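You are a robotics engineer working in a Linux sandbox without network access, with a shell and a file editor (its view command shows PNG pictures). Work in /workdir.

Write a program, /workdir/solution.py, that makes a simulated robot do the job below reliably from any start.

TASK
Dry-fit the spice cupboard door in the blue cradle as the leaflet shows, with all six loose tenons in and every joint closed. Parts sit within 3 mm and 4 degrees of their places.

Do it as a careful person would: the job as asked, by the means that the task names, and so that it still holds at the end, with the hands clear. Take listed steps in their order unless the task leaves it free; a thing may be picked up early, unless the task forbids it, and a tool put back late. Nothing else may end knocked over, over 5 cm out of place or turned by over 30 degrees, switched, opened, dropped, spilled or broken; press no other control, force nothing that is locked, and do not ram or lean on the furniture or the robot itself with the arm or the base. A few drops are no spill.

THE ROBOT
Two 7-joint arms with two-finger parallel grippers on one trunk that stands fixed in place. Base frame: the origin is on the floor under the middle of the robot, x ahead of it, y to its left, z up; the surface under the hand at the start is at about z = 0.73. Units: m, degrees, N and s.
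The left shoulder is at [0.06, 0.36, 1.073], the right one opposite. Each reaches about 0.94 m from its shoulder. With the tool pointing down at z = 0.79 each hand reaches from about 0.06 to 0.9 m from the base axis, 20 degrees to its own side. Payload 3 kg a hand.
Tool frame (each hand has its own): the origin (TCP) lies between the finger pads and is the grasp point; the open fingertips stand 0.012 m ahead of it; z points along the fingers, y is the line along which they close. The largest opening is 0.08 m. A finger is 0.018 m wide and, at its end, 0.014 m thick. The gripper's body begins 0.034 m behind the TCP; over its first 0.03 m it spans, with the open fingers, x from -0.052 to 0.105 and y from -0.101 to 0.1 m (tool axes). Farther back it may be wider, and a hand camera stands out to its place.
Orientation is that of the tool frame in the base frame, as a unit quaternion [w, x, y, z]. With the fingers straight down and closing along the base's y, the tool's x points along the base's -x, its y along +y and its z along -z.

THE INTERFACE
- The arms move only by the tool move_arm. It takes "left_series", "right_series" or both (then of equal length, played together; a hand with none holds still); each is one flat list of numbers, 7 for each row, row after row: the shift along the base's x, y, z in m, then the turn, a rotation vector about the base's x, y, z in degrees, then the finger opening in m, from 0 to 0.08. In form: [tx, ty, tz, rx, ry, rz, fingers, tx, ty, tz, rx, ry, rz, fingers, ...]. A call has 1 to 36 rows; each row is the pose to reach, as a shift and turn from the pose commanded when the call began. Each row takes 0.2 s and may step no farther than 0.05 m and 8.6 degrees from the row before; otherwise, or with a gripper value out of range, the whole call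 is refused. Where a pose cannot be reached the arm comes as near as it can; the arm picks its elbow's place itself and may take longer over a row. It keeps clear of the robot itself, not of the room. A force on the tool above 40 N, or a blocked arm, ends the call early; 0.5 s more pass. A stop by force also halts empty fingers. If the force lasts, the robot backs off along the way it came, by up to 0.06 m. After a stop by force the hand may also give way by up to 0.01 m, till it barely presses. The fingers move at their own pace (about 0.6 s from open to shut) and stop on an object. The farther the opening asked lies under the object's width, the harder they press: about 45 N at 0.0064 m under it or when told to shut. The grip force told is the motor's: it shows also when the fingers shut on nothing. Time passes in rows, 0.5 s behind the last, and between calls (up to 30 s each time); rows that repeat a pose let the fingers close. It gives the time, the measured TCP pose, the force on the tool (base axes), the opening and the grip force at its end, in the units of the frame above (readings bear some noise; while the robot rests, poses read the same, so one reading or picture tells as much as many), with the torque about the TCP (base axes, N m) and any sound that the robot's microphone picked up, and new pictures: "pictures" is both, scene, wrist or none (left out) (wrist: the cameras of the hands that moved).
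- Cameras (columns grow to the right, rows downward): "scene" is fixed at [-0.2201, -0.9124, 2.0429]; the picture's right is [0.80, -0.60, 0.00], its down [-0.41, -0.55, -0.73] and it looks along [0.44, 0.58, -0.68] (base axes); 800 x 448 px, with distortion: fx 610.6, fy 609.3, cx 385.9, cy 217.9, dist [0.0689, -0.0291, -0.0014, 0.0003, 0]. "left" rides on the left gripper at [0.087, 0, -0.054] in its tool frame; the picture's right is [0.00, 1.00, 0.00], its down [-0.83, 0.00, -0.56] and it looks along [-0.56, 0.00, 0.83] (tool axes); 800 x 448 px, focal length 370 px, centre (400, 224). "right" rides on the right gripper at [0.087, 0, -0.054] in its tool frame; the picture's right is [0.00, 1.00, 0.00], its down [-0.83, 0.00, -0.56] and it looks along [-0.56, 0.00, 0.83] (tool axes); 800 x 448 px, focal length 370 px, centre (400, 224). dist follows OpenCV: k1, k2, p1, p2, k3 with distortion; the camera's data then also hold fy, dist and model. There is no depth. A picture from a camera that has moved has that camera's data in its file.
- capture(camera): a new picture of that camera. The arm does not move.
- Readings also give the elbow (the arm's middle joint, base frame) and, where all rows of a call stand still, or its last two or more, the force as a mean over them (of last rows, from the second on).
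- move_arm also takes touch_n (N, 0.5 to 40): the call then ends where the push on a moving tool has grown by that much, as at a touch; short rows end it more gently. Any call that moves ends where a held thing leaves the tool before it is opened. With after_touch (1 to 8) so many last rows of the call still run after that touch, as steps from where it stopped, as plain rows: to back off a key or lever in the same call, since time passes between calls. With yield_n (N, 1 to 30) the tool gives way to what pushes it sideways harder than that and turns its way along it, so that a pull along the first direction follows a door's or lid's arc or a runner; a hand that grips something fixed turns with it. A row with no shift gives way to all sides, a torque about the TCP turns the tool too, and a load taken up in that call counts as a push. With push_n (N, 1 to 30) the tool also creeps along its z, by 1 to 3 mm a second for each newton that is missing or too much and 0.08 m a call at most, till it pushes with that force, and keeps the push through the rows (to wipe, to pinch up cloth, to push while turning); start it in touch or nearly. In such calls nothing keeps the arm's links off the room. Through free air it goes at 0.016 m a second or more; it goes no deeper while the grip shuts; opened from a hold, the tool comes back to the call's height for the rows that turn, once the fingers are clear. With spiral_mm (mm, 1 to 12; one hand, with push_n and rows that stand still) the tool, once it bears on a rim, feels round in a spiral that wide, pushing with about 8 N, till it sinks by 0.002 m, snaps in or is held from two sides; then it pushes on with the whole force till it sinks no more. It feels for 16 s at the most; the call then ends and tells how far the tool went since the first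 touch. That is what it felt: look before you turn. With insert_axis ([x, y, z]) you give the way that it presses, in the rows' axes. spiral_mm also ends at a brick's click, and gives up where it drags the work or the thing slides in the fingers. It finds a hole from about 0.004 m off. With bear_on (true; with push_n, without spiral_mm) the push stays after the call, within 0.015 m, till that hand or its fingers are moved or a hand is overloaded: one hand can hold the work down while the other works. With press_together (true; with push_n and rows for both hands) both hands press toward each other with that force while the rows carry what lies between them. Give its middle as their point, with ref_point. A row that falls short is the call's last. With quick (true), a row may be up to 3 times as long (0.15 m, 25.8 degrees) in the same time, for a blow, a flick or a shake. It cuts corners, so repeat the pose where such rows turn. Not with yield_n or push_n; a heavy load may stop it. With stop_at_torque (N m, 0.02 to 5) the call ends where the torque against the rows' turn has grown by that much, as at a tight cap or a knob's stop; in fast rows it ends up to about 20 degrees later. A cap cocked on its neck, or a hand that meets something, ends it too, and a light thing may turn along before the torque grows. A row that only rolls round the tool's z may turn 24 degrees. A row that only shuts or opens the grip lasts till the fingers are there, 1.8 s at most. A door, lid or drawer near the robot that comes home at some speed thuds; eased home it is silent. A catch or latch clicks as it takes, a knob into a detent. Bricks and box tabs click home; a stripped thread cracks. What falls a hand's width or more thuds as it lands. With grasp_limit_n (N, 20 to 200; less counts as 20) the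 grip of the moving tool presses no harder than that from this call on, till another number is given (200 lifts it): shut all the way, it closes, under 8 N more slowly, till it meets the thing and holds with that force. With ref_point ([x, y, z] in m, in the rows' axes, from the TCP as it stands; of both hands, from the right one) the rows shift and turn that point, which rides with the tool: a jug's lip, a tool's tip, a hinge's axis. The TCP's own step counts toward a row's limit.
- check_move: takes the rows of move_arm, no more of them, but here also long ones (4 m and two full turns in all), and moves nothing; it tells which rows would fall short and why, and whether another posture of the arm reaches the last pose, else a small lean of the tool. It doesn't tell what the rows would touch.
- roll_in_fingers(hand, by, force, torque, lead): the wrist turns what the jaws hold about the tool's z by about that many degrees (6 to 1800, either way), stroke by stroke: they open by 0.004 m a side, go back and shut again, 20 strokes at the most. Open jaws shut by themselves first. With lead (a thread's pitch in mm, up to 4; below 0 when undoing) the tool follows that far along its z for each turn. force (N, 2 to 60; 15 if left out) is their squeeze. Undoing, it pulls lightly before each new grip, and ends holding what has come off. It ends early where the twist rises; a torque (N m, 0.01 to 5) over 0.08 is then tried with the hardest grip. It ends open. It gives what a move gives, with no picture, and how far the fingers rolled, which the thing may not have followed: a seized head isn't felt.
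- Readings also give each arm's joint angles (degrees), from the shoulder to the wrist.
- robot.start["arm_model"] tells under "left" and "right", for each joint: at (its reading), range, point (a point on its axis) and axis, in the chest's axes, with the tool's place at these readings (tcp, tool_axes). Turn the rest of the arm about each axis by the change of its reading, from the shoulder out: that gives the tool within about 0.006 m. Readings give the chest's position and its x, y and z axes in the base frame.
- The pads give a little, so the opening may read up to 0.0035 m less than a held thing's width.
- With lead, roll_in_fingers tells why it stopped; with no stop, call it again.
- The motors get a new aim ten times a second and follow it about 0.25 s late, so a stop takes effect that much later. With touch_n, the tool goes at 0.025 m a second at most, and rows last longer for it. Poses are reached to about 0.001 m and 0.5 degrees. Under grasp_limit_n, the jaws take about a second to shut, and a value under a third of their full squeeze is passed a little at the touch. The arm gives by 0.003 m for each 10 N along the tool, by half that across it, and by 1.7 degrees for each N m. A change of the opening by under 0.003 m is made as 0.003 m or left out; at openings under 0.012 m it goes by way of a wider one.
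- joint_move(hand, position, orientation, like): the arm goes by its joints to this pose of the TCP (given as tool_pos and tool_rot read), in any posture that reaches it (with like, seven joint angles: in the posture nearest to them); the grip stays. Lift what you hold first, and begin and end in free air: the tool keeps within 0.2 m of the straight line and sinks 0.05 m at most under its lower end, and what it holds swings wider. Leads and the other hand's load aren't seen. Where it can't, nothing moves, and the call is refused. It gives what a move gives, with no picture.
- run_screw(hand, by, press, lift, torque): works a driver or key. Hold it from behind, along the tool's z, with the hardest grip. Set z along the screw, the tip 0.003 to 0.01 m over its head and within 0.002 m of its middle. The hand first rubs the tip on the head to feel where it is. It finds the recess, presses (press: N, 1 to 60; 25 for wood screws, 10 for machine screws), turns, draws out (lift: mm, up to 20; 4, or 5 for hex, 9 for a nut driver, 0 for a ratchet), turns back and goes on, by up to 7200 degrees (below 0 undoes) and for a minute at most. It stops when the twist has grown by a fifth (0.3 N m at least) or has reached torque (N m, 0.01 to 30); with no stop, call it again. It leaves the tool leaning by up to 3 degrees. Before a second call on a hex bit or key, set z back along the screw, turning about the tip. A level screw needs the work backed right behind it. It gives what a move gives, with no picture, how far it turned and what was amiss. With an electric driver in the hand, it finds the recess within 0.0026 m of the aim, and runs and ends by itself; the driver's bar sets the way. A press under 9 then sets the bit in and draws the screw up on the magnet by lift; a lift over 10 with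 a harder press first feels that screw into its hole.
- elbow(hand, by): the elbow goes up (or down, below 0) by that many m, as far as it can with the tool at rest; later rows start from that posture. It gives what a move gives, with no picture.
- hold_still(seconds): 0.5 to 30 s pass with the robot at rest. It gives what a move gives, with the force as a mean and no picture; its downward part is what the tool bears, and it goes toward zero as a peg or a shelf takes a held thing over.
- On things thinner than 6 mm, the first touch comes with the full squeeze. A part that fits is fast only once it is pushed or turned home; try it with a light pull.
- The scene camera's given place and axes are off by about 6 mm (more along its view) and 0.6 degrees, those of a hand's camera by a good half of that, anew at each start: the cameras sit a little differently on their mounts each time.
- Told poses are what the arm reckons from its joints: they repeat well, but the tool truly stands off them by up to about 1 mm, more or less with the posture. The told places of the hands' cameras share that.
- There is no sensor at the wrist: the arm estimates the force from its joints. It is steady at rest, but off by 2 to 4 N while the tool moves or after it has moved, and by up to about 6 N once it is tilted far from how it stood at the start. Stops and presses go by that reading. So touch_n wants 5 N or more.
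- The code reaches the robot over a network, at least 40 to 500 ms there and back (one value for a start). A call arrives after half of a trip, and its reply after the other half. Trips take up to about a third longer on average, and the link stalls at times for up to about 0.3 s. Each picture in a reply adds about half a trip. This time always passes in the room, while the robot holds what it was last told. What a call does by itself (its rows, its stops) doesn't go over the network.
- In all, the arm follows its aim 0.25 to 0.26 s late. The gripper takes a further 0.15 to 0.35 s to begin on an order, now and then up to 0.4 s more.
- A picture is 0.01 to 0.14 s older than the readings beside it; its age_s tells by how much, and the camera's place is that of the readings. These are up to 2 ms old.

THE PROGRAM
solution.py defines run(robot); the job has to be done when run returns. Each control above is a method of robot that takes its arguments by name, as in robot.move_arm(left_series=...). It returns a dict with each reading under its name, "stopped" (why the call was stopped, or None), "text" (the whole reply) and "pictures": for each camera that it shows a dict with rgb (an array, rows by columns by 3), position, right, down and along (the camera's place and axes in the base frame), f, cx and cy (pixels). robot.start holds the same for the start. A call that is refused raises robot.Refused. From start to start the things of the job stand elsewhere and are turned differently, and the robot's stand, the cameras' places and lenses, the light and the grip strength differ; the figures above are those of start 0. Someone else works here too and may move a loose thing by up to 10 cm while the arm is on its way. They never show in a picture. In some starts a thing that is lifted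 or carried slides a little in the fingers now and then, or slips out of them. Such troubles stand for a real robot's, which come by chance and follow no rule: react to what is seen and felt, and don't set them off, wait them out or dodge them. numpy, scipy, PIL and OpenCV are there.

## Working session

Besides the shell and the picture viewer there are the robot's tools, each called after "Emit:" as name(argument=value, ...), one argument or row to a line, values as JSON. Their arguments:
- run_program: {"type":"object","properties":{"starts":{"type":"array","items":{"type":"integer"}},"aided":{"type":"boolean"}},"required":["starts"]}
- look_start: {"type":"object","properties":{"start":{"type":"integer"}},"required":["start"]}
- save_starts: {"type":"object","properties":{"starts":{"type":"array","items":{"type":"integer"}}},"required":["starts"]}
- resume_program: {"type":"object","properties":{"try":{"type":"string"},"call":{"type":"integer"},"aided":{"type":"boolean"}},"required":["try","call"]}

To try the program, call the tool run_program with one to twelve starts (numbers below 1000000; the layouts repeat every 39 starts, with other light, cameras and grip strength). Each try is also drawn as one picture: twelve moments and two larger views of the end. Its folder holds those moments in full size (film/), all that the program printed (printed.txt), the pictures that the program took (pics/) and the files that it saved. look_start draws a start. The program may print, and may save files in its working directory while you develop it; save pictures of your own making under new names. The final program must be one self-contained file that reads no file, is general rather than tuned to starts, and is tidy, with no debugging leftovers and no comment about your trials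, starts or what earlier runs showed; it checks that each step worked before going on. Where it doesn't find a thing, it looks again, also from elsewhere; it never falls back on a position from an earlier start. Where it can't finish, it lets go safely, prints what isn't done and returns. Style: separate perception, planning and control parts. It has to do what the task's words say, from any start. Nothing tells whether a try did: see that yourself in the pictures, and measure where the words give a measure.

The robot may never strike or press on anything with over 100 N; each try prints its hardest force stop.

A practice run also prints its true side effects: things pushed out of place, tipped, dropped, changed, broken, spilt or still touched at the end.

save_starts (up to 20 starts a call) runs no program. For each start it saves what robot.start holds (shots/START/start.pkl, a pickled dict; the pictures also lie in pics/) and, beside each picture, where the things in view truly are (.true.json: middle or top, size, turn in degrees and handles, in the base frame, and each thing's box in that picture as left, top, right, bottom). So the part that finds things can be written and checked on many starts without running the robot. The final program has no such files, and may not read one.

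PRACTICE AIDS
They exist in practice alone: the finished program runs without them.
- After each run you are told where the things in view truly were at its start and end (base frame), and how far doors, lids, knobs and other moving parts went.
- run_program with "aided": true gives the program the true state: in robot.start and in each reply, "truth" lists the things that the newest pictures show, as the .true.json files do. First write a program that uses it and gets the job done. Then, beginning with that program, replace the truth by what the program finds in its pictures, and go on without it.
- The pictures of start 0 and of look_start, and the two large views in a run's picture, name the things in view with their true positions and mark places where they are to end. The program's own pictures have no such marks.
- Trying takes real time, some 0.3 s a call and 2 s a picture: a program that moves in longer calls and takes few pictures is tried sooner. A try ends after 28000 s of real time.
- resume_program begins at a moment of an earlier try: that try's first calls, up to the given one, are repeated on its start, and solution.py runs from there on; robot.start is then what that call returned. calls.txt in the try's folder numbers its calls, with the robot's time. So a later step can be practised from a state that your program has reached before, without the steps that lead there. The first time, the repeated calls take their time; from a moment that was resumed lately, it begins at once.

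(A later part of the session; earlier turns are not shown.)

```bash
cd /workdir; cat src/f_arm.py src/g_job.py
```

```text
# =============================================================================
# Control
# =============================================================================

class Mishap(Exception):
    """Something went otherwise than planned; the step is looked at and tried anew."""


class OutOfReach(Mishap):
    """A hand stays short of its goal although nothing holds it back."""


class Impasse(Exception):
    """The job can't be finished."""


SOFTEST, STIFFEST = 1260, 3300
"""Newtons per metre that the aim lies under a tool which bears on something; it depends on the arm's posture."""
SPLAY = 0.22
"""How far such a tool is driven away from the shoulder, for each length that it gives way upward."""
PARKING_POSTURE = [-26.0, -46.0, 0.0, 152.0, 0.0, 74.0, -71.0]
"""Joint angles, with the elbow up, for the parking pose of either arm."""


def eased(strides):
    """Fractions of a way that is so many full strides long, with short steps at both ends."""
    count = int(np.ceil(strides)) + (2 if strides > 0.4 else 0)
    ramp = np.minimum(np.arange(count), np.arange(count)[::-1]) if count else np.zeros(1)
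    steps = np.minimum((ramp + 1) / 3, 1)
    return np.cumsum(steps) / steps.sum()


class Arm:
    """Moves one arm to poses in the kit frame.

    `aim` is the pose last commanded, in the base frame; `frame` maps kit poses to such poses.
    """

    def __init__(self, robot, hand):
        self.robot, self.hand = robot, hand
        self.reading = robot.start
        self.reach = Reach(robot.start, hand)
        self.calibration = Calibration(self.told.inv @ camera_pose(robot.start["pictures"][hand]))
        self.aim, self.frame = self.told, self.calibration.kit
        self.opening, self.least_gap = FULLY_OPEN, -np.inf
        self.parked = False

    @property
    def told(self):
        w, *xyz = self.reading[self.hand + "_tool_rot"]
        return Pose(self.reading[self.hand + "_tool_pos"], Rotation.from_quat([*xyz, w]).as_matrix())

    @property
    def tool(self):
        return self.frame.inv @ self.told

    @property
    def gap(self):
        return self.reading[self.hand + "_finger_gap"]

    @property
    def force(self):
        return np.array(self.reading[self.hand + "_contact_force"])

    @property
    def is_twisted(self):
        return abs(self.reading[self.hand + "_joint angles"][2]) > 40

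    def play(self, poses, **options):
        """Command a row for each of these base-frame poses."""
        self.parked = False
        for first in range(0, len(poses), 24):
            rows = poses[first:first + 24]
            series = [float(value) for pose in rows
                      for value in (*(pose.t - self.aim.t), *rotvec_of(pose.R @ self.aim.R.T) / DEG, self.opening)]
            try:
                self.reading = self.robot.move_arm(**{self.hand + "_series": series}, **options)
            except self.robot.Refused as refusal:
                raise Mishap(f"the {self.hand} arm refused a move: {refusal}") from refusal
            self.aim = self.told if self.reading["stopped"] else rows[-1]
            if self.reading["stopped"]:
                raise Mishap(f"the {self.hand} arm was stopped: {self.reading['stopped']}")
            if self.gap < self.least_gap:
                raise Mishap(f"the {self.hand} hand has lost what it held")

    def rows(self, goals, stride):
        """Rows that lead by way of these poses, easing in and out of each."""
        corners, rows = [self.aim] + [self.frame @ goal for goal in goals], []
        for start, end in zip(corners, corners[1:]):
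            turned = np.abs(self.reach.angles(end) - self.reach.angles(start)).sum()
            strides = max(np.linalg.norm(end.t - start.t) / stride, turned / 7)
            if strides > 0.05 or end is corners[-1]:
                rows += self.reach.line(start, end, eased(strides))
        return rows

    def move(self, *goals, stride=0.02):
        """Go through free air by way of these poses, and make sure that the last is reached."""
        for _ in range(2):
            self.play(self.rows(goals, stride))
            error = self.aim.step_to(self.told)
            if np.all(np.abs(error) < spread(2, 1.5)):
                self.aim = self.aim.nudged(0.3 * error)
                return
            self.aim, goals = self.told, goals[-1:]
            if np.linalg.norm(self.force) > 9:
                raise Mishap(f"the {self.hand} hand has met something")
        raise OutOfReach(f"the {self.hand} hand doesn't get to its place")

    def push(self, pose, *levels, contact=-np.inf):
        """Aim at these heights above a pose, one after the other, whether or not the tool can follow.

        `contact` is the height at which it is expected to bear on something. Returns the height at which it ends.
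        """
        goal, rows = self.frame @ pose, []
        inward = unit((self.reach.shoulder - goal.t) * (1, 1, 0))
        at = (self.frame.inv @ self.aim).t[2] - pose.t[2]
        for level in levels:
            count = int(np.ceil(abs(level - at) / (0.005 if level < at else 0.012))) or 1
            rows += [goal.shifted(Z * height + inward * SPLAY * max(contact - height, 0))
                     for height in np.linspace(at, level, count + 1)[1:]]
            at = level
        self.play(rows)
        return self.tool.t[2] - pose.t[2]

    def bear_down(self, pose, force, enough=-0.004):
        """Lower the tool to a pose and on, till it presses with a force or is low enough; then ease off.

        The aim is set against any sideways drift. Returns the tool's height above the pose.
        """
        idle, level, height, drift = self.force[2], -0.003, 0.001, np.zeros(3)
        for _ in range(10):
            height = self.push(pose.shifted(-drift), level, contact=height)
            drift = np.clip(drift + 0.6 * (self.tool.t - pose.t) * (1, 1, 0), -2 * MM, 2 * MM)
            missing = force - max(self.force[2] - idle, (height - level) * SOFTEST)
            if missing < 3 or height < enough:
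                break
            level -= missing / STIFFEST
        self.push(pose, height - 0.5 * MM, contact=height)
        return height

    def grip(self, opening):
        self.opening, self.least_gap = opening, -np.inf
        self.play([self.aim])

    def hold(self, width):
        """Shut the fingers and tell whether a thing of that width is between them; if so, watch that it stays."""
        self.grip(0)
        held = self.gap > width - 0.004
        self.least_gap = width - 0.004 if held else -np.inf
        return held

    def look(self):
        self.play([self.aim], pictures="wrist")
        return View(self.reading["pictures"][self.hand], self.hand, self.told, self.gap, self.calibration)

    def back_off(self):
        """Let go of whatever is between the fingers, and draw back."""
        self.grip(max(self.opening, min(self.gap + 0.012, FULLY_OPEN)))
        if self.tool.t[2] < 0.33:
            with suppress(OutOfReach):
                self.move(self.tool @ Pose(-Z * 0.06))

    def put_down(self):
        """Go straight down till the load touches something, and leave it there."""
        with suppress(Mishap):
            self.play(self.rows([self.tool.shifted(-Z * self.tool.t[2])], 0.02), touch_n=7)
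        self.back_off()

    def park(self):
        if not self.parked:
            self.frame = self.calibration.kit
            with suppress(OutOfReach):
                self.move(self.tool.shifted(Z * max(0.3 - self.tool.t[2], 0)),
                          self.frame.inv @ parking_pose(self.hand), stride=0.048)
            self.untwist()
            self.parked = True

    def untwist(self):
        """Take up the usual posture at the parking pose; steep hand poses leave the elbow swung aside."""
        pose = parking_pose(self.hand)
        *xyz, w = Rotation.from_matrix(pose.R).as_quat().tolist()
        with suppress(self.robot.Refused):
            self.reading = self.robot.joint_move(hand=self.hand, position=pose.t.tolist(), orientation=[w, *xyz],
                                                 like=PARKING_POSTURE)
            self.aim = self.told


SURVEY = [((-0.24, 0.08, 0.38), 0, 0), ((-0.05, 0.20, 0.32), 0, -10), ((-0.08, 0.10, 0.30), 75, 0),
          ((-0.18, 0.22, 0.32), -10, 25), ((-0.06, 0.36, 0.32), -90, 0), ((-0.10, 0.12, 0.30), -150, 0)]
"""Tool places, yaws and pitches from which the left hand looks over the kit; the right one mirrors them."""
LOOKOUTS = [(0.38, 0.08, 1.17), (0.55, 0.0, 1.17), (0.45, 0.3, 1.17)]
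"""Tool places, in the base frame, from which the left hand looks for the kit."""
DISTRICTS = np.array(list(itertools.product((-0.15, 0.06), (0.3, 0, -0.3), [0.02])))
"""Spots around which the board is searched."""
CRADLE_PLAY = spread((1.2, 0.9, 0.2), (3, 0.1, 0.4))
HOME, NEARLY_HOME = 1.5 * MM, 2.8 * MM
"""How far above its place a part may feel and still count as home: at once, and after all pressing."""
PATIENCE = 14
"""How many moves may go by without a seat being filled."""


class Job:
    """Builds the door, checking each move by sight and feel; `part` is the one that is being worked on."""

    def __init__(self, robot):
        self.arms = {hand: Arm(robot, hand) for hand in HANDS}
        self.scene = Scene()
        self.planner = Planner(self.scene, {hand: arm.reach for hand, arm in self.arms.items()},
                               {hand: arm.calibration for hand, arm in self.arms.items()})
        self.steps = leaflet_steps()
        self.seats = [seat for step in self.steps for seat in step]
        self.transfer = self.part = None
        self.dead_ends = 0

    @property
    def loose(self):
        return [part for part in self.scene.parts if all(seat.part is not part for seat in self.seats)]

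    @property
    def open_seats(self):
        """The empty seats of the first step that isn't done."""
        return first([seat for seat in step if not seat.part] for step in self.steps)

    def take_arm(self, hand):
        """One arm works at a time; the other waits aside."""
        self.arms[OTHER[hand]].park()
        return self.arms[hand]

    def travel(self, arm, goal, load=None):
        arm.frame = arm.calibration.kit
        way = self.planner.way(arm.hand, arm.tool, goal, max(arm.opening, arm.gap), load)
        arm.move(*way, stride=0.035 if load else 0.048)

    # ---- looking ----

    def locate_kit(self):
        arm, views = self.take_arm("left"), []
        for place in LOOKOUTS:
            arm.move(arm.tool.shifted(Z * max(0.33 - arm.tool.t[2], 0)), arm.frame.inv @ tool_pose(place), stride=0.048)
            views.append(arm.look())
            kit = find_kit(views)
            if kit is not None:
                return kit
        raise Impasse("the kit with the blue cradle isn't in sight")

    def tour(self, hand, poses):
        """Pictures from those of the poses that a hand reaches."""
        views = []
        for pose, strain in zip(poses, self.planner.strain(hand, poses)):
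            if strain < np.inf:
                arm = self.take_arm(hand)
                arm.opening = FULLY_OPEN
                with suppress(OutOfReach):
                    self.travel(arm, pose)
                views.append(arm.look())
        return views

    def survey(self):
        """Find the kit, calibrate both hand cameras on it and find the parts that stand loose."""
        kit, views = self.locate_kit(), []
        for hand, side in HANDS.items():
            calibration = self.arms[hand].calibration
            calibration.start_from(kit)
            own = self.tour(hand, [tool_pose((x, side * y, z), side * yaw, pitch) for (x, y, z), yaw, pitch in SURVEY])
            if not self.scene.calibrate(own).confirms:
                raise Impasse(f"the {hand} camera's pictures don't match the kit")
            kit = calibration.kit
            views += own
        self.scene.leaflet.pose = find_leaflet(views) or self.scene.leaflet.pose
        for part in [part for part in self.scene.parts if "stile" in part.kind]:
            if self.scene.align(part, views).share < 0.75:
                self.scene.lose(part)
        self.scene.search(views)
        self.search()

    def search(self):
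        """Look for the missing parts, if there are any: where one was seen last, then all over board and door.

        A stile is looked at once more from around its middle, so that both its ends show.
        """
        near = self.scene.last_seen
        spots = [*DISTRICTS, *[seat.pose.t for seat in self.open_seats or [] if seat.pose.t[2] > 0.1]]
        for spot in [near, *sorted(spots, key=lambda spot: np.linalg.norm((spot - near)[:2]))]:
            views = self.look_around(spot) if self.scene.missing else []
            for part in self.find_near(spot, views) if len(views) > 2 else []:
                if "stile" in part.kind and np.linalg.norm(part.pose.t - spot) > 0.07:
                    more = self.look_around(part.pose.t)
                    self.scene.lose(part)
                    self.find_near(part.pose.t, views + more)
        self.scene.ghosts = []

    def look_around(self, spot):
        """Views of a spot from all sides."""
        tours, views = {hand: self.planner.viewpoints(hand, spot) for hand in HANDS}, []
        for hand in sorted(HANDS, key=lambda hand: 2.5 * self.arms[hand].parked - len(tours[hand])):
            if len(views) < 4:
                views += self.tour(hand, tours[hand])
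        for view in views:
            self.scene.locate(view)
        return views

    def find_near(self, spot, views):
        """Find and return the missing parts near a spot, and those that have been knocked there."""
        region = np.clip(spot + np.array([(-0.22, -0.22, -1), (0.22, 0.22, 1)]), *EVERYWHERE)
        seats = [(seat.kind, seat.pose.shifted(Z * rise))
                 for seat in self.seats if not seat.part for rise in (0, 0.008, 0.016)]
        found = self.scene.search(views, region, seats)
        knocked = [part for part in self.loose if self.scene.has_gone(part, views)]
        for part in knocked:
            self.scene.lose(part)
        found += self.scene.search(views, region, seats) if knocked else []
        return [part for part in found if part in self.scene.parts]

    def find_again(self, part):
        if part in self.loose:
            self.scene.lose(part)
        self.search()

    def observe(self, arm):
        """Look, and bring the scene and the arm's own frame up to date."""
        view = arm.look()
        evidence = self.scene.observe(view)
        arm.frame = view.frame
        bottom = self.seats[0]
        if bottom.part:
            off = bottom.pose.step_to(bottom.part.pose)
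            bottom.part.pose = bottom.pose.nudged(np.clip(off, -CRADLE_PLAY, CRADLE_PLAY))
        return view, evidence

    # ---- taking ----

    def sight(self, arm, part):
        """Make sure that a part about to be taken is where, and what, it is thought to be."""
        part.unsettle()
        view, evidence = self.observe(arm)
        evidence = evidence[part] if evidence[part].share > 0.85 else self.scene.catch(part, view)
        if evidence.points >= 12 and not evidence.confirms:
            raise Mishap(f"the {part.kind} isn't where it was")
        self.check_grooves(part, view)

    def check_grooves(self, part, view):
        """A part that turns out to be another, or the other way round, puts the loose ones like it in doubt."""
        if part.kind not in ("tenon", "panel") and part.place.lean < 30 and self.scene.is_mistaken(part, view):
            for other in [other for other in self.loose if other.kind in family_of(part.kind) and other is not part]:
                self.scene.lose(other)
            raise Mishap(f"the {part.kind}'s grooves aren't as they seemed from afar")

    def close_on(self, arm, grasp):
        if not arm.hold(grasp.width) or arm.gap > grasp.span + 0.0015:
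            raise Mishap(f"the fingers didn't close on the {grasp.kind}")

    def pick(self, arm, transfer):
        part, grasp = transfer.part, transfer.grasp
        arm.opening = transfer.opening
        self.travel(arm, grasp.above(part.pose, 0.045))
        self.sight(arm, part)
        arm.move(grasp.above(part.pose, 0.035), grasp.above(part.pose, 0))
        if part.play is STANDING:
            self.sight(arm, part)
            arm.move(grasp.above(part.pose, 0))
        self.close_on(arm, grasp)
        out = part.pose.R[:, 2] if part.pose.lean < 15 else Z
        part.put(grasp.held(arm.tool.inv @ part.pose), grasp.play * (2 if part.play is LYING else 1), arm)
        arm.move(arm.tool.shifted(out * 0.035), stride=0.012)

    def hand_over(self, giver, transfer):
        """Pass the held part to the other hand, which takes it by its top; returns that arm."""
        part, taker, grasp = transfer.part, self.arms[transfer.onward.hand], transfer.onward.grasp

        def before(distance):
            return part.place @ grasp.pose @ Pose(-Z * distance)

        self.travel(giver, transfer.seat.pose @ transfer.grasp.pose, part)
        part.put(self.scene.caught_slide(part, giver.look()), LYING, giver)
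        taker.opening = transfer.onward.opening
        self.travel(taker, before(0.12))
        for distance in (0.06, 0.03):
            taker.move(before(distance))
            view = taker.look()
            taker.frame = view.frame
            if not self.scene.catch(part, view).confirms:
                raise Mishap(f"the {taker.hand} hand doesn't make out the {part.kind}")
        taker.move(before(0.025), before(0), stride=0.01)
        self.close_on(taker, grasp)
        part.put(grasp.held(taker.tool.inv @ part.place), grasp.play * 2, taker)
        self.transfer = transfer.onward
        giver.grip(transfer.grasp.release)
        giver.move(giver.tool @ Pose(-Z * 0.1))
        return self.take_arm(taker.hand)

    def slide(self, arm, slide):
        """Push or drag a part along with the shut fingertips, till it sticks at the farthest."""
        part, arm.opening = slide.part, 0
        self.travel(arm, (part.pose @ slide.start).shifted(Z * 0.045))
        self.sight(arm, part)
        start = part.pose @ slide.start
        arm.move(start.shifted(Z * 0.02))
        arm.push(start, 0)
        arm.play(arm.rows([start.shifted(slide.shift)], 0.005), touch_n=15)
        part.put(part.pose.shifted(slide.shift), LYING)
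        arm.move(start.shifted(slide.shift + Z * 0.045))

    # ---- placing ----

    def check_hold(self, arm, part, seat):
        """See how a part lies in the hand over its seat; the other hand looks too at those that hide it."""
        view, _ = self.observe(arm)
        if seat.guides:
            self.check_grooves(part, view)
        if seat.guides and part.kind in ("panel", "top stile"):
            watcher, spot = self.arms[OTHER[arm.hand]], seat.pose.t * (1, 1, 0) + Z * 0.22
            if watcher.parked:
                with suppress(OutOfReach):
                    self.travel(watcher, self.planner.watching(watcher.hand, spot, arm.tool))
            self.observe(watcher)

    def lower(self, arm, seat, home):
        """Feel whether the held part goes into its guides, and if so push it in; tells whether it went."""
        clear, under = seat.depth + 0.004, seat.depth - seat.probe
        if seat.depth and arm.push(home, clear, clear, under) > seat.depth - 0.4 * seat.probe:
            return False
        if seat.depth > 0.05:
            arm.play(arm.rows([home.shifted(Z * 0.014)], 0.015))
        if seat.kind == "tenon" and seat.guides:
            height = arm.push(home, 0.002)
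            arm.push(home, height - MM)
        else:
            height = arm.bear_down(home, min(seat.force, 15), enough=MM)
        if seat is self.seats[-1] and under < height < seat.depth - 0.004 and self.drop_end(arm, seat):
            height = arm.bear_down(home, 20, enough=MM)
        cocked = np.linalg.norm((arm.tool.t - home.t)[:2]) > 0.003
        return not seat.depth or height < under and not cocked

    def drop_end(self, arm, seat):
        """Set a top stile that hangs on one end's tenon down anew, ever farther aside; tells whether that end drops."""
        stile = self.part
        self.check_hold(arm, stile, seat)
        mouth = max(stile.place([(end * JOINTS[0] * MM, 0, -SIZES[stile.kind][2] / 2) for end in (1, -1)]), key=Z.dot)
        tips = [guide.part.pose(Z * SIZES[guide.kind] / 2) for guide in seat.guides]
        start = arm.tool.shifted(min(tips - mouth, key=np.linalg.norm) * (1, 1, 0))
        return any(arm.push(start.shifted(offset * (1, 1.6, 1)), 0.003, 0.003, -0.007, contact=0) < -0.004
                   for offset in search_pattern(12))

    def insert(self, arm, transfer):
        """Bring the held part to its seat and into its guides; returns the tool's pose with the part home."""
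        part, seat = transfer.part, transfer.seat

        def home(lift=0.0):
            return (seat.aim() @ transfer.flip @ part.pose.inv).shifted(Z * lift)

        self.travel(arm, home(seat.depth + HOVER), part)
        self.check_hold(arm, part, seat)
        arm.move(home(seat.depth + 0.015), home(seat.depth + 0.005), stride=0.012)
        for attempt, offset in enumerate(search_pattern(10)):
            self.check_hold(arm, part, seat)
            pose = home().shifted(offset)
            if self.lower(arm, seat, pose):
                return pose
            arm.push(pose, seat.depth + 0.007)
            part.put(part.pose, transfer.grasp.play * min(2 + attempt / 2, 3), arm)
            for guide in seat.guiding_parts():
                guide.unsettle(0.5)
        raise Mishap(f"the {part.kind} doesn't go into its place")

    def place(self, arm, transfer):
        part, seat = transfer.part, transfer.seat
        home = self.insert(arm, transfer)
        arm.grip(transfer.grasp.release)
        part.put(seat.aim(), SEATED[part.kind] if seat.depth else STANDING if seat.pose.lean < 1 else LYING)
        if seat in self.seats:
            self.drive_home(arm, seat, part, home)
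        arm.opening = max(0.04, arm.opening) if seat.depth else arm.opening
        with suppress(OutOfReach):
            arm.move(home.shifted(Z * 0.055))
        for guide in seat.guiding_parts():
            guide.unsettle(0.5)
        self.confirm(arm, seat, part)

    def drive_home(self, arm, seat, part, tool):
        """Press a part that is in its guides home, harder and at other spots if it stays proud."""
        top = seat.aim().shifted(Z * SIZES[seat.kind][2] / 2)
        middle = top.inv(tool.t)[0]
        for along, force in ((0, seat.force), (1, seat.force + 4), (-1, seat.force + 4)):
            proud = self.press(arm, seat, top((middle + along * 0.006, 0, 0)), tool.R, force)
            if proud < HOME:
                break
        seat.jammed = proud > NEARLY_HOME
        if seat.jammed:
            raise Mishap(f"the {seat.name} doesn't go home")

    def press(self, arm, seat, spot, attitude, force):
        """Press on a spot with the shut fingers; returns how far it stays above its proper height."""
        touch = touching(spot, attitude)
        arm.move(touch.shifted(Z * 0.018))
        if arm.opening:
            arm.grip(0)
        if arm.gap > 0.003:
            raise Mishap(f"the {seat.name} stands too high")
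        proud = arm.bear_down(touch, force)
        arm.move(touch.shifted(Z * 0.018))
        if proud < -0.003:
            raise Mishap(f"the {seat.name} isn't in its place")
        return proud

    def confirm(self, arm, seat, part):
        """Look at a part that has been put down, and count it as seated if it is so."""
        view, evidence = self.observe(arm)
        if evidence[part].denies:
            raise Mishap(f"the {part.kind} isn't where it was put")
        self.check_grooves(part, view)
        if seat in self.seats:
            seat.part = part

    def hover_to_press(self, spot):
        """Bring a hand over a spot in the open; returns its arm and the tool's pose for pressing."""
        hand, attitude = self.planner.pressing(spot)
        arm, touch = self.take_arm(hand), touching(spot, attitude)
        arm.opening = 0.04
        self.travel(arm, touch.shifted(Z * 0.045))
        self.observe(arm)
        return arm, touch

    def press_in(self, seat, part):
        """Press home a part that is found in its guides."""
        self.part = part
        arm, touch = self.hover_to_press(seat.aim().t + Z * SIZES[seat.kind] / 2)
        self.drive_home(arm, seat, part, touch)
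        part.put(seat.aim(), SEATED[part.kind])
        arm.opening = 0.04
        arm.move(touch.shifted(Z * 0.055))
        self.confirm(arm, seat, part)

    def close_joints(self):
        """Press the top stile down over each rail, again where need be; returns how far the worst joint stays open."""
        top, gaps = self.seats[-1], dict.fromkeys(sorted(JOINTS, key=abs, reverse=True), np.inf)
        for joint in list(gaps) * 3:
            if gaps[joint] > HOME:
                spot = top.part.pose.t * (1, 0, 0) + (0, joint * MM, top.pose.t[2] + SIZES[top.kind][2] / 2)
                try:
                    arm, touch = self.hover_to_press(spot)
                    gaps[joint] = self.press(arm, top, spot, touch.R, 30)
                except Mishap as mishap:
                    self.note(mishap)
                    self.free_hands()
        return max(gaps.values())

    # ---- the job ----

    def advance(self):
        """Do one move toward the next step of the leaflet."""
        seats, self.part = self.open_seats, None
        move = self.planner.next_move(seats, self.loose)
        self.dead_ends = 0 if move else self.dead_ends + 1
        if move is None:
            self.part = first(part for seat in seats for part in self.loose if part.kind == seat.kind)
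            raise (Mishap if self.dead_ends < 3 else Impasse)(f"no way is seen to get the {seats[0].name} into place")
        arm, self.part = self.take_arm(move.hand), move.part
        if arm.is_twisted:
            arm.park()
        if isinstance(move, Slide):
            self.slide(arm, move)
            self.planner.setbacks += 1
        else:
            self.transfer = move
            self.pick(arm, move)
            if move.onward:
                arm = self.hand_over(arm, move)
            self.place(arm, self.transfer)
        if move.part.play is LYING:
            self.find_again(move.part)

    def note(self, mishap):
        print(f"Trying anew: {mishap}.")
        self.planner.setbacks += 1

    def free_hands(self):
        """After a mishap: get the hands clear, and set down what one of them still holds."""
        part = self.part
        if part and part.holder and not part.holder.hold(self.transfer.grasp.width):
            self.scene.lose(part)
        holder = part and part.holder
        for arm in self.arms.values():
            if arm is not holder and not arm.parked:
                arm.back_off()
        if holder:
            with suppress(OutOfReach):
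                holder.move(holder.tool.shifted(Z * np.clip(0.2 - holder.tool.t[2], 0, 0.06)))
            aside = self.planner.setting_down(self.transfer, self.loose)
            if aside is None:
                raise Impasse(f"there is no place to set the {part.kind} down")
            self.transfer = aside
            self.place(self.take_arm(holder.hand), aside)

    def recover(self):
        """After a mishap: free the hands, find the part again, and press it home if it stands in a seat.

        One that has jammed there is taken out again instead, but for a tenon, which only needs more force.
        """
        self.free_hands()
        self.find_again(self.part)
        for seat, part in itertools.product(self.open_seats or [], self.loose):
            if seat.takes(part) and not seat.part and (not seat.jammed or part.kind == "tenon"):
                self.press_in(seat, part)

    def assemble(self):
        upset, moves = False, 0
        while self.open_seats:
            if moves == PATIENCE:
                raise Impasse(f"the {self.open_seats[0].name} keeps going wrong")
            seats, moves = self.open_seats, moves + 1
            try:
                self.recover() if upset else self.advance()
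                upset = False
            except Mishap as mishap:
                self.note(mishap)
                upset = True
            if self.open_seats != seats:
                moves = self.planner.setbacks = 0

    def inspect(self):
        """Close the joints and look the door over; returns what is amiss."""
        faults = [] if self.close_joints() < NEARLY_HOME else ["a joint stays open"]
        seen = {seat: Evidence() for seat in self.seats}
        for view in self.tour("left", [tool_pose((-0.09, y, 0.27), 0, -20) for y in (0.1, -0.05)]):
            evidence = self.scene.observe(view)
            seen = {seat: seen[seat] + evidence[seat.part] for seat in self.seats}
        return faults + [f"the {seat.name} isn't seen in its place" for seat in self.seats
                         if seat.kind != "tenon" and (seen[seat].denies or not seat.takes(seat.part))]

    def let_go(self):
        """Set down what is held, in a proper place or else where it is, and take the hands away."""
        if self.part and self.part.holder:
            with suppress(Impasse, Mishap):
                self.free_hands()
        for arm in self.arms.values():
            with suppress(Mishap):
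                if self.part and self.part.holder is arm:
                    arm.put_down()
                arm.park()


def run(robot):
    job = Job(robot)
    try:
        job.survey()
        job.assemble()
        faults = job.inspect()
    except (Impasse, Mishap) as reason:
        faults = [str(reason)] + [f"the {seat.name} isn't fitted" for seat in job.seats if not seat.part]
    job.let_go()
    print("Not done: " + "; ".join(faults) + "." if faults else "The door is dry-fitted in the cradle.")
```

```bash
cd /workdir; cat src/a_geometry.py src/b_kit.py; cat dev/tail.py
```

```text
"""Dry-fit the spice cupboard door in the blue cradle, in the order of the leaflet.

The file has four parts: geometry (shapes of the kit), perception (fitting those
shapes to the hand cameras' pictures), planning (grasps, reach, clearance) and
control (arm moves and the job itself).

Poses of things are kept in the kit frame: origin on the board under the middle
of the cradle, x away from the robot, y along the cradle to the left, z up.
Lengths are in m, angles in degrees unless a name says otherwise.
"""
import functools
import itertools
from contextlib import suppress

import cv2
import numpy as np
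from scipy.spatial import cKDTree
from scipy.spatial.transform import Rotation

# =============================================================================
# Geometry
# =============================================================================

MM = 0.001
DEG = np.pi / 180
X, Y, Z = np.eye(3)


def rotation(rotvec):
    return Rotation.from_rotvec(np.array(rotvec, float)).as_matrix()


def rotvec_of(matrix):
    return Rotation.from_matrix(matrix).as_rotvec()


def turn(axis, degrees):
    return rotation(axis * degrees * DEG)


def unit(v):
    return v / np.maximum(np.linalg.norm(v, axis=-1, keepdims=True), 1e-12)


def first(things):
    return next(filter(None, things), None)


class Pose:
    """A rigid transform; `a @ b` chains two of them and `a(points)` maps points."""

    def __init__(self, t=(0, 0, 0), R=None):
        self.t = np.array(t, float)
        self.R = np.eye(3) if R is None else np.array(R, float)

    def __matmul__(self, other):
        return Pose(self.R @ other.t + self.t, self.R @ other.R)

    def __call__(self, points):
        return np.asarray(points) @ self.R.T + self.t

    @property
    def inv(self):
        return Pose(-self.R.T @ self.t, self.R.T)

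    @property
    def yaw(self):
        return np.arctan2(self.R[1, 0], self.R[0, 0]) / DEG

    @property
    def lean(self):
        """Angle between this pose's z axis and the vertical."""
        return np.arccos(np.clip(self.R[2, 2], -1, 1)) / DEG

    def shifted(self, by):
        return Pose(self.t + by, self.R)

    def nudged(self, step):
        """Moved by a shift and a turn (radians), both in its own axes."""
        return self @ Pose(step[:3], rotation(step[3:]))

    def step_to(self, other):
        rel = self.inv @ other
        return np.r_[rel.t, rotvec_of(rel.R)]


def upright(x, y, z, yaw=0.0):
    return Pose((x, y, z), turn(Z, yaw))


class Shape:
    """Straight edges (to match pictures) and solid boxes (for hiding and clearance).

    An edge holds its two ends, the normals of the two faces that meet there and
    its rounding radius. The builders take millimetres.
    """

    def __init__(self):
        self.edges = np.zeros((0, 4, 3))
        self.radii = np.zeros(0)
        self.boxes = np.zeros((0, 2, 3))

    @property
    def vagueness(self):
        """How far from its place each edge may appear: rounded ones, and feet in their own shadow, the most."""
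        foot = (np.abs(self.edges[:, :2, 2]).max(1) < 1.5 * MM) & (self.edges[:, 2:, 2].min(1) < -0.9)
        return 0.04 * MM + 0.12 * self.radii + 0.5 * MM * foot

    def edge(self, a, b, n1, n2, radius=0.0):
        row = [np.array(a) * MM, np.array(b) * MM, n1, n2]
        self.edges = np.concatenate([self.edges, [row]])
        self.radii = np.append(self.radii, radius * MM)

    def solid(self, xs, ys, zs):
        box = np.sort(np.array([xs, ys, zs], float), axis=1).T * MM
        self.boxes = np.concatenate([self.boxes, [box]])
        return self

    def prism(self, outline, axis, span, radius=0.0):
        """Edges of an outline, given in the two axes that follow `axis`, drawn out along it."""
        w, u, v = np.roll(np.eye(3), -axis, axis=0)
        corners = np.array([a * u + b * v for a, b in outline])
        following = np.roll(corners, -1, axis=0)
        sense = np.sign(np.cross(corners, following).sum(axis=0) @ w)
        normals = unit(np.cross(following - corners, w)) * sense
        low, high = sorted(span)
        for i, (a, b) in enumerate(zip(corners, following)):
            self.edge(a + low * w, b + low * w, normals[i], -w, radius)
            self.edge(a + high * w, b + high * w, normals[i], w, radius)
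            if np.cross(normals[i - 1], normals[i]) @ w * sense > 0:
                self.edge(a + low * w, a + high * w, normals[i - 1], normals[i], radius)
        return self

    def block(self, xs, ys, zs, radius=0.0):
        (x0, x1), (y0, y1), span = [(min(s) + radius, max(s) - radius) for s in (xs, ys, zs)]
        self.prism([(x0, y0), (x1, y0), (x1, y1), (x0, y1)], 2, span, radius)
        return self.solid(*[(min(s) + radius / 2, max(s) - radius / 2) for s in (xs, ys, zs)])

    def line(self, a, b, z):
        """An edge drawn on a level face: the top face if z is above zero, else the bottom."""
        up = Z * np.sign(z)
        self.edge((*a, z), (*b, z), up, up)

    def mouth(self, x, y, size_x, size_y, z):
        """The rim of a rectangular pocket."""
        corners = [(x + i * size_x / 2, y + j * size_y / 2) for i, j in ((-1, -1), (1, -1), (1, 1), (-1, 1))]
        for a, b in zip(corners, corners[1:] + corners[:1]):
            self.line(a, b, z)
        return self


class Boxes:
    """A set of turned boxes, made from pairs of a pose and the boxes that stand at it."""

    def __init__(self, *groups):
        self.centres = np.concatenate([pose(boxes.mean(1)) for pose, boxes in groups])
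        self.axes = np.concatenate([np.tile(pose.R.T, (len(boxes), 1, 1)) for pose, boxes in groups])
        self.halves = np.concatenate([(boxes[:, 1] - boxes[:, 0]) / 2 for _, boxes in groups])

    @property
    def extents(self):
        return (self.halves[:, None] @ np.abs(self.axes))[:, 0]

    def clearance(self, other):
        """A lower bound of the distance to another set; negative if the two overlap."""
        between = self.centres[:, None] - other.centres
        gaps = (np.abs(between) - self.extents[:, None] - other.extents).max(-1)
        i, j = np.nonzero(gaps < max(gaps.min(), 0) + 0.045)
        mine, theirs = self.axes[i], other.axes[j]
        crossed = np.cross(mine[:, :, None], theirs[:, None]).reshape(-1, 9, 3)
        tests = np.concatenate([mine, theirs, unit(crossed + 1e-9)], axis=1).swapaxes(1, 2)
        extent = self.halves[i, None] @ np.abs(mine @ tests) + other.halves[j, None] @ np.abs(theirs @ tests)
        gaps[i, j] = (np.abs(between[i, j, None] @ tests) - extent).max((1, 2))
        return gaps.min()

SIZES = {kind: np.array(size) * MM for kind, size in {
    "bottom stile": (330, 20, 45), "top stile": (330, 20, 45),
    "end rail": (48, 20, 125), "twin rail": (48, 20, 125),
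    "tenon": (22, 8, 40), "panel": (104, 6, 138)}.items()}
RAILS = ("end rail", "twin rail")
FAMILIES = (("bottom stile",), ("top stile",), ("panel",), RAILS, ("tenon",))
"""The kinds of parts, largest first; those that differ only in their grooves go together."""
GRIP_DEPTHS = {kind: 16.3 * MM if kind == "tenon" else 26 * MM for kind in SIZES}
JOINTS = (141, 0, -141)
MORTISE_LENGTH, MORTISE_WIDTH, GROOVE_WIDTH, GROOVE_DEPTH = 23, 8.5, 7, 8
BOARD_X, BOARD_Y, BOARD_THICKNESS = (-250, 130), (-460, 460), 9
TENON_POCKETS = list(itertools.product((-180, -125), (-245, -292, -339)))
PANEL_SLOTS = [(-10, -290), (50, -290)]
STILE_NOTCHES = {"bottom stile": -190, "top stile": -120}
RACK_FLOOR = 4
TABLE_HEIGHT = 0.73
LEAFLET_LEAN = Pose(R=turn(Y, 28))


def inset(points):
    """How far points lie inside the board's outline."""
    low, high = np.array([BOARD_X, BOARD_Y]).T * MM
    return np.minimum(points[..., :2] - low, high - points[..., :2]).min(-1)


def kit_shape():
    """The board with the cradle and the racks that are fixed on it."""
    kit = Shape().block((-50, 50), (-185, 185), (0, 12), 1)
    for end in (-1, 1):
        for side in (-1, 1):
            cheek = [(12, side * 10.7), (31, side * 10.7), (36, side * 13.4), (36, side * 24), (12, side * 32)]
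            kit.prism(cheek, 1, (end * 80, end * 130)).solid((side * 10.7, side * 25), (end * 80, end * 130), (12, 33))
        stop = [(end * y, z) for y, z in ((166, 12), (166, 31), (170, 36), (182, 36), (182, 12))]
        kit.prism(stop, 0, (-20, 20)).solid((-20, 20), (end * 166, end * 182), (12, 33))
        teeth = ((-215, -201), (-179, -131), (-109, -95))
        comb = [corner for near, far in teeth
                for corner in ((RACK_FLOOR, near), (18, near), (18, far), (RACK_FLOOR, far))]
        kit.prism([(0, -215), *comb[1:-1], (0, -95)], 1, (end * 98, end * 122))
        for xs, top in [((-215, -95), RACK_FLOOR)] + [(xs, 18) for xs in teeth]:
            kit.solid(xs, (end * 98, end * 122), (0, top))
    kit.block((-170, 10), (230, 310), (0, 32))
    for x in (-15, -80, -145):
        kit.mouth(x, 270, 22.4, 50.4, 32)
    kit.block((-28, 68), (-358, -222), (0, 28))
    for x, y in PANEL_SLOTS:
        kit.mouth(x, y, 8.4, 107, 28)
    kit.block((-200, -105), (-364, -220), (0, 19))
    for x, y in TENON_POCKETS:
        kit.mouth(x, y, 10.4, 24.4, 19)
    kit.mouth(np.mean(BOARD_X), 0, np.ptp(BOARD_X), np.ptp(BOARD_Y), 0.01)
    return kit.solid(BOARD_X, BOARD_Y, (-BOARD_THICKNESS, 0))


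def stile_shape(groove_face):
    """A stile with its groove and mortises on top (1) or underneath (-1)."""
    top, floor = 22.5 * groove_face, (22.5 - GROOVE_DEPTH) * groove_face
    long, wide, groove = MORTISE_LENGTH / 2, MORTISE_WIDTH / 2, GROOVE_WIDTH / 2
    stile = Shape().prism([(-165, -10), (165, -10), (165, 10), (-165, 10)], 2, (-22.5, 22.5))
    stile.solid((-165, 165), (-10, 10), (-top, floor))
    for side in (-1, 1):
        stile.solid((-165, 165), (side * groove, side * 10), (floor, top))
        stile.solid((side * (JOINTS[0] + long), side * 165), (-10, 10), (floor, top))
        stile.line((side * (JOINTS[0] + long), -wide), (side * (JOINTS[0] + long), wide), top)
        for joint in JOINTS:
            stile.line((joint - long, side * wide), (joint + long, side * wide), top)
        for x in (long, JOINTS[0] - long):
            stile.line((side * x, -groove), (side * x, groove), floor)
        for end in (-1, 1):
            stile.line((end * long, side * groove), (end * (JOINTS[0] - long), side * groove), top)
    return stile


def rail_shape(grooved):
    """A rail with a mortise in each end and a groove in the edges listed (1 for +x, -1 for -x)."""
    rail, outline, groove, floor = Shape(), [], GROOVE_WIDTH / 2, 24 - GROOVE_DEPTH
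    for side in (1, -1):
        notch = [(24, -groove), (floor, -groove), (floor, groove), (24, groove)] if side in grooved else []
        outline += [(side * x, side * y) for x, y in [(24, -10), *notch, (24, 10)]]
        rail.solid((-24, 24), (side * groove, side * 10), (-62.5, 62.5))
        rail.mouth(0, 0, MORTISE_LENGTH, MORTISE_WIDTH, side * 62.5)
    rail.solid((-floor if -1 in grooved else -24, floor), (-10, 10), (-62.5, 62.5))
    return rail.prism(outline, 2, (-62.5, 62.5))


def hand_shape(closed, opened):
    """The hand with a margin around it, its fingers anywhere between two openings."""
    hand = Shape().solid((-24, 24), (-106, 106), (-54, -29)).solid((-35, 35), (-106, 106), (-110, -48))
    hand.solid((64, 114), (-18, 18), (-110, -49)).solid((-60, 64), (-22, 22), (-110, -47))
    hand.solid((-55, 55), (-55, 55), (-170, -100))
    inner, outer = closed / MM / 2 + 1, opened / MM / 2
    for side in (-1, 1):
        hand.solid((-10, 10), (side * inner, side * (outer + 17)), (-10, 13))
        hand.solid((-13, 13), (side * inner, side * (outer + 31)), (-34, -8))
    return hand


def finger_shape(gap):
    """Generous solids around both fingers, in the tool frame."""
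    shape, half = Shape(), gap / MM / 2
    for side in (-1, 1):
        shape.solid((-10.5, 10.5), (side * (half + 0.8), side * (half + 17)), (-10, 14))
        shape.solid((-13, 13), (side * (half + 5), side * (half + 32)), (-40, -4))
    return shape


def fingertip_shape():
    """The lines that a hand camera sees on its own fully open fingers, in the tool frame."""
    lines = [((41.5, 8.1), (52, 8.1)), ((41, -6.9), (49, -6.9)), ((49.1, 8.1), (49.1, -6.9)), ((53.9, 4), (54, -8))]
    fingertips = Shape()
    for side, line in itertools.product((-1, 1), lines):
        fingertips.edge(*[(9.45, side * y, z) for y, z in line], X, X)
    return fingertips


SHAPES = {
    "kit": kit_shape(), "fingertips": fingertip_shape(),
    "table": Shape().solid((-600, 600), (-800, 800), (-50, -BOARD_THICKNESS)),
    "leaflet": Shape().solid((0, 100), (-290, 290), (0, 305)), "label": Shape().solid((-246, -223), (317, 445), (0, 2)),
    "bottom stile": stile_shape(1), "top stile": stile_shape(-1),
    "end rail": rail_shape((1,)), "twin rail": rail_shape((1, -1)),
    "tenon": Shape().block((-11, 11), (-4, 4), (-20, 20), 2.2),
    "panel": Shape().block((-52, 52), (-3, 3), (-69, 69), 2)}
HALF_TURNS = [Pose(R=np.diag(signs)) for signs in ((1, 1, 1), (-1, -1, 1), (1, -1, -1), (-1, 1, -1))]
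SYMMETRIES = {kind: HALF_TURNS[:2] if "stile" in kind else HALF_TURNS[::2] if kind == "end rail" else HALF_TURNS
              for kind in SIZES}
"""The half turns that leave a part looking as it did."""


def family_of(kind):
    return first(family for family in FAMILIES if kind in family)


def bounds(kind):
    return np.array([[-SIZES[kind] / 2, SIZES[kind] / 2]])


def bulk(kind, pose):
    """The room that a part takes at a pose."""
    return Boxes((pose, bounds(kind)))


def corners(kind):
    return np.array(list(itertools.product(*bounds(kind)[0].T)))


def mismatch(pose, other, kind, symmetries):
    """How far the corners of a part lie apart between two poses, but for these symmetries."""
    points = corners(kind)
    return min(np.linalg.norm((pose @ half_turn)(points) - other(points), axis=1).max() for half_turn in symmetries)


def standing(kind, x, y, floor, yaw=90.0):
    """The pose of a part that stands on a floor; millimetres."""
    return upright(x * MM, y * MM, floor * MM + SIZES[kind][2] / 2, yaw)


RACK_PLACES = ([("tenon", standing("tenon", x, y, RACK_FLOOR)) for x, y in TENON_POCKETS]
               + [("panel", standing("panel", x, y, RACK_FLOOR)) for x, y in PANEL_SLOTS]
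               + [(kind, standing(kind, x, 0, RACK_FLOOR)) for kind, x in STILE_NOTCHES.items()])
RACK_DEPTHS = {"tenon": 15 * MM, "panel": 24 * MM, "bottom stile": 14 * MM, "top stile": 14 * MM}


# ---- development logging ----
import pickle, time, traceback
np.set_printoptions(precision=1, suppress=True, linewidth=200)
_LOG = {"calls": [], "looks": []}
_T0 = time.time()
_NAMES = {"bottom stile": "grooved stile", "top stile": "grooved stile", "end rail": "end rail", "twin rail": "twin groove rail",
          "tenon": "loose tenon", "panel": "painted door panel"}
def _out(*a):
    with open("log.txt", "a") as f: print("%3d" % len(_LOG["calls"]), *a, file=f)
def _strip(r):
    r = dict(r); r["pictures"] = {k: {a: b for a, b in v.items() if a != "rgb"} for k, v in r.get("pictures", {}).items()}
    return r
_SEEN = []
def _track(r):
    for t in r.get("truth", []) if r.get("pictures") else []:
        if "centre" not in t or "tilt" not in t: continue
        c = np.array(t["centre"]); same = [s for s in _SEEN if s["name"] == t["name"]]
        if not any(np.linalg.norm(c - s["centre"]) < 0.004 and abs(s["tilt"] - t["tilt"]) < 4 for s in same):
            near = min(np.linalg.norm(c - r[h + "_tool_pos"]) for h in HANDS)
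            if same and len(_LOG["calls"]) and near > 0.085 and _LOG.get("origin") is not None and np.linalg.norm((c - _LOG["origin"]) * (1, 0, 0)) > 0.004:
                _out("   truth new:", t["name"], (c - _LOG["origin"]) * 1000, t["yaw"], t["tilt"])
            _SEEN.append(t)
class _Robot:
    def __init__(self, robot):
        self._r, self.start, self.Refused, self.last = robot, robot.start, robot.Refused, robot.start
        _LOG["start"] = _strip(robot.start); _track(robot.start)
    def __getattr__(self, name):
        def call(**kw):
            r = self.last = getattr(self._r, name)(**kw)
            _LOG["calls"].append((name, kw, _strip(r)))
            _track(r)
            extra = r["text"].split("chest axes")[-1].split("\n", 1)[1:] 
            extra = [l for l in (extra[0].split("\n") if extra else []) if l and "truth" not in l and not l.startswith(("pictures", "picture", "stops so far"))]
            if r.get("stopped") or extra or r.get("sound"): _out("   !!", r.get("stopped"), r.get("sound"), str(extra)[:400])
            return r
        return call
def _truth(robot, kind, pose, kit, ever=False):
    T = [t for t in (_SEEN if ever else robot.last.get("truth", [])) if t["name"] == _NAMES.get(kind)]
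    if not T or _LOG.get("origin") is None: return ""
    p = pose.t + _LOG["origin"]
    t = min(T, key=lambda t: np.linalg.norm(np.array(t["centre"]) - p))
    d = (p - t["centre"]) * 1000
    return "" if np.linalg.norm(d) > 120 else " err%s yaw%+.0f tilt%d" % (d, (pose.yaw - t["yaw"] + 90) % 180 - 90, t["tilt"] % 180)
def _p(pose): return (pose.t.copy(), pose.R.copy())
def _wrap(cls, name):
    def deco(f):
        old = getattr(cls, name); setattr(cls, name, lambda *a, **k: f(old, *a, **k))
    return deco
@_wrap(Arm, "look")
def _(old, arm):
    v = old(arm); v.call = len(_LOG["calls"])
    for t in arm.robot.last.get("truth", []):
        if t["name"] == "door cradle": _LOG["origin"] = np.array([*t["centre"][:2], 0.739])
    return v
@_wrap(Job, "observe")
def _(old, job, arm, *a, **k):
    parts = list(job.scene.parts); before = {p: p.pose for p in parts}
    focus = [p for p in parts if p.holder or (not p.holder and np.any(p.doubt > 0.45 * p.play) and np.linalg.norm((p.pose.t - arm.tool.t)[:2]) < 0.05)]
    state = lambda: [(p.kind, _p(p.pose), p.play.copy(), p.holder and (p.holder.hand, _p(p.holder.tool), _p(p.as_put)), p in focus, p.doubt.copy()) for p in parts]
    rec = {"before": state(), "hand": arm.hand, "mount": _p(arm.calibration.mount), "kit": _p(arm.calibration.kit)}
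    view, ev = old(job, arm, *a, **k)
    rec.update(call=view.call, after=state(), arm_error=_p(view.arm_error), evidence=[(ev[p].points, ev[p].agreeing) if p in ev else None for p in parts]); _LOG["looks"].append(rec)
    s = "look %s tcp%s arm%s kit %d/%.2f" % (arm.hand[0], view.tool.t * 1000, view.arm_error.t * 1000, ev[job.scene.kit].points, ev[job.scene.kit].share)
    for p in dict.fromkeys(focus):
        if p not in ev or not ev[p].points: continue
        pose = p.place
        moved = (p.as_put if p.holder else before[p]).step_to(p.pose) / spread(1, 1)
        s += "\n        %s%s%s %d/%.2f at%s moved%s%s" % ("SLID " if p.holder and abs(moved[2]) > 1.5 else "", "HELD " if p.holder else "", p.kind, ev[p].points, ev[p].share, pose.t * 1000, moved, _truth(arm.robot, p.kind, pose, arm.calibration.kit))
    low = ["%s(%d,%d) %d/%.2f" % (p.kind, *(p.pose.t[:2] * 1000), e.points, e.share) for p, e in ev.items() if p not in focus and e.points >= 20 and e.share < 0.5]
    _out(s + ("\n        low: " + ", ".join(low) if low else ""))
    return view, ev
@_wrap(Scene, "calibrate")
def _(old, scene, views):
    e = old(scene, views); c = views[0].calibration
    _out("calibrated", views[0].hand, len(views), "views %d/%.2f" % (e.points, e.share), "mount", c.told_mount.step_to(c.mount) / spread(1, 1), "kit", c.kit.t * 1000, rotvec_of(c.kit.R) / DEG,
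         "arm mean", np.mean([v.arm_error.t for v in views], axis=0) * 1000, "sd", np.std([v.arm_error.t for v in views], axis=0) * 1000)
    return e
@_wrap(Scene, "search")
def _(old, scene, views, *a, **k):
    n = len(scene.parts); t = time.time(); want = list(scene.missing)
    _LOG.setdefault("searches", []).append({"calls": [v.call for v in views], "errors": [_p(v.arm_error) for v in views], "parts": [(p.kind, _p(p.pose), p.play) for p in scene.parts], "missing": want, "args": a[:1], "leaflet": _p(scene.leaflet.pose)})
    found = old(scene, views, *a, **k)
    if want: _out("search", len(views), "views %.0fs" % (time.time() - t), [(p.kind, np.round(p.pose.t * 1000).tolist(), round(p.pose.yaw), round(p.pose.lean), _truth(_ROBOT[0], p.kind, p.pose, None, True)) for p in scene.parts[n:]], "missing", scene.missing)
    return found
@_wrap(Job, "slide")
def _(old, job, arm, d):
    _out("=== NOTE drag", d.part.kind, "at", d.part.pose.t * 1000, "by", d.shift * 1000, d.hand, "from", (d.part.pose @ d.start).t * 1000, "tool", Rotation.from_matrix((d.part.pose @ d.start).R @ DOWN).as_euler("ZYX", degrees=True))
    return old(job, arm, d)
@_wrap(Job, "pick")
def _(old, job, arm, t):
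    e = Rotation.from_matrix((t.part.pose @ t.grasp.pose).R @ DOWN).as_euler("ZYX", degrees=True)
    _out("=== %s at %s -> %s %s by %s tool %s grasp %s open %.0f/%.0f/%.0f cost %.1f  clock %s real %.0f" % (t.part.kind, t.part.pose.t * 1000, t.seat.name, t.seat.pose.t * 1000, t.hand, e, t.grasp.pose.t * 1000, t.opening * 1000, t.grasp.span * 1000, t.grasp.width * 1000, t.cost, arm.robot.last["clock"], time.time() - _T0))
    return old(job, arm, t)
@_wrap(Job, "hand_over")
def _(old, job, arm, t):
    _out("NOTE hand over", t.part.kind, "to", t.onward.seat.name, "at", t.seat.pose.t * 1000, "axes", (t.seat.pose @ t.grasp.pose).R[:, 2], (t.seat.pose @ t.onward.grasp.pose).R[:, 2])
    return old(job, arm, t)
@_wrap(Scene, "catch")
def _(old, scene, part, view, *a):
    before = part.pose; e = old(scene, part, view, *a)
    _out("   catch", part.kind, "%d/%.2f" % (e.points, e.share), "moved", before.step_to(part.pose) / spread(1, 1), _truth(_ROBOT[0], part.kind, part.place, None)); return e
@_wrap(Planner, "next_move")
def _(old, pl, seats, loose):
    t0 = time.time(); t = old(pl, seats, loose)
    if t is None or time.time() - t0 > 8: _out("NOTE planning %.0fs" % (time.time() - t0), "none" if t is None else "")
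    _LOG.setdefault("plans", []).append({"call": len(_LOG["calls"]), "parts": [(p.kind, _p(p.pose), p.play, p in loose) for p in pl.scene.parts], "seats": [s.name for s in seats], "kits": {h: _p(c.kit) for h, c in pl.calibrations.items()}, "leaflet": _p(pl.scene.leaflet.pose)})
    return t
@_wrap(Arm, "push")
def _(old, arm, pose, *levels, **k):
    r = old(arm, pose, *levels, **k); _out("   push %.1f -> %.1f off %s F%s" % (levels[-1] * 1000, r * 1000, (arm.tool.t - pose.t)[:2] * 1000, arm.reading[arm.hand + "_contact_force"]), "at", pose.t[:2] * 1000); return r
@_wrap(Job, "press")
def _(old, job, arm, seat, *a):
    r = old(job, arm, seat, *a); _out("PRESSED", seat.name, "proud %.1f" % (r * 1000)); return r
@_wrap(Arm, "grip")
def _(old, arm, opening):
    r = old(arm, opening); _out("   grip %.0f gap %.1f force %s" % (opening * 1000, arm.gap * 1000, arm.reading[arm.hand + "_finger_force"])); return r
@_wrap(Mishap, "__init__")
def _(old, self, *a):
    _out("MISHAP", *a); old(self, *a)
@_wrap(Impasse, "__init__")
def _(old, self, *a):
    _out("NOTE impasse", *a); old(self, *a)
@_wrap(Arm, "untwist")
def _(old, arm):
    j = np.round(arm.reading[arm.hand + "_joint angles"]); old(arm)
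    if abs(arm.reading[arm.hand + "_joint angles"][2]) > 5 or abs(j[2]) > 40: _out("untwist", arm.hand, j, "->", np.round(arm.reading[arm.hand + "_joint angles"]), (arm.told.t - parking_pose(arm.hand).t) * 1000)
@_wrap(Job, "recover")
def _(old, job):
    t = job.part
    _out("NOTE recover", t and t.kind, "held" if t and t.holder else "", [(a.hand[0], (a.tool.t * 1000).round(), round(a.gap * 1000, 1)) for a in job.arms.values() if not a.parked], "clock", _ROBOT[0].last["clock"])
    return old(job)
_ROBOT = []
_DROPS = {}
#DROPS#
_PICKS = [0]
@_wrap(Job, "travel")
def _(old, job, arm, goal, load=None):
    if load and _DROPS:
        _PICKS[0] += 1
        key = (load.kind, sum(1 for s in job.seats if s.part))
        share = _DROPS.pop(key, None) or _DROPS.pop(key[1], None)
        if share:
            arm.frame = arm.calibration.kit
            rows = arm.rows(job.planner.way(arm.hand, arm.tool, goal, max(arm.opening, arm.gap), load), 0.035)
            share = share if share < 1 else np.random.default_rng(int(abs(_ROBOT[0].start["left_tool_pos"][0]) * 1e6) + _PICKS[0]).uniform(0.1, 0.7)
            n = max(int(len(rows) * share), 1)
            arm.play(rows[:n]); _out("NOTE test drop", load.kind, "at", load.place.t * 1000)
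            arm.grip(arm.gap + 0.012); arm.grip(0); raise Mishap("test drop")
    return old(job, arm, goal, load)
@_wrap(Job, "drop_end")
def _(old, job, arm, seat):
    _out("NOTE hanging end"); r = old(job, arm, seat); _out("NOTE dropped", r); return r
_run = run
def run(robot):
    try:
        _ROBOT.append(_Robot(robot)); _run(_ROBOT[0])
    except Exception:
        traceback.print_exc(); _out(traceback.format_exc())
    finally:
        _out("end real %.0f" % (time.time() - _T0), "clock", _ROBOT[0].last["clock"]); pickle.dump(_LOG, open("log.pkl", "wb"))
_STOP = 99
#STOP#
@_wrap(Job, "advance")
def _(old, job):
    if sum(1 for s in job.seats if s.part) >= _STOP: raise Impasse("enough for this test")
    return old(job)
```

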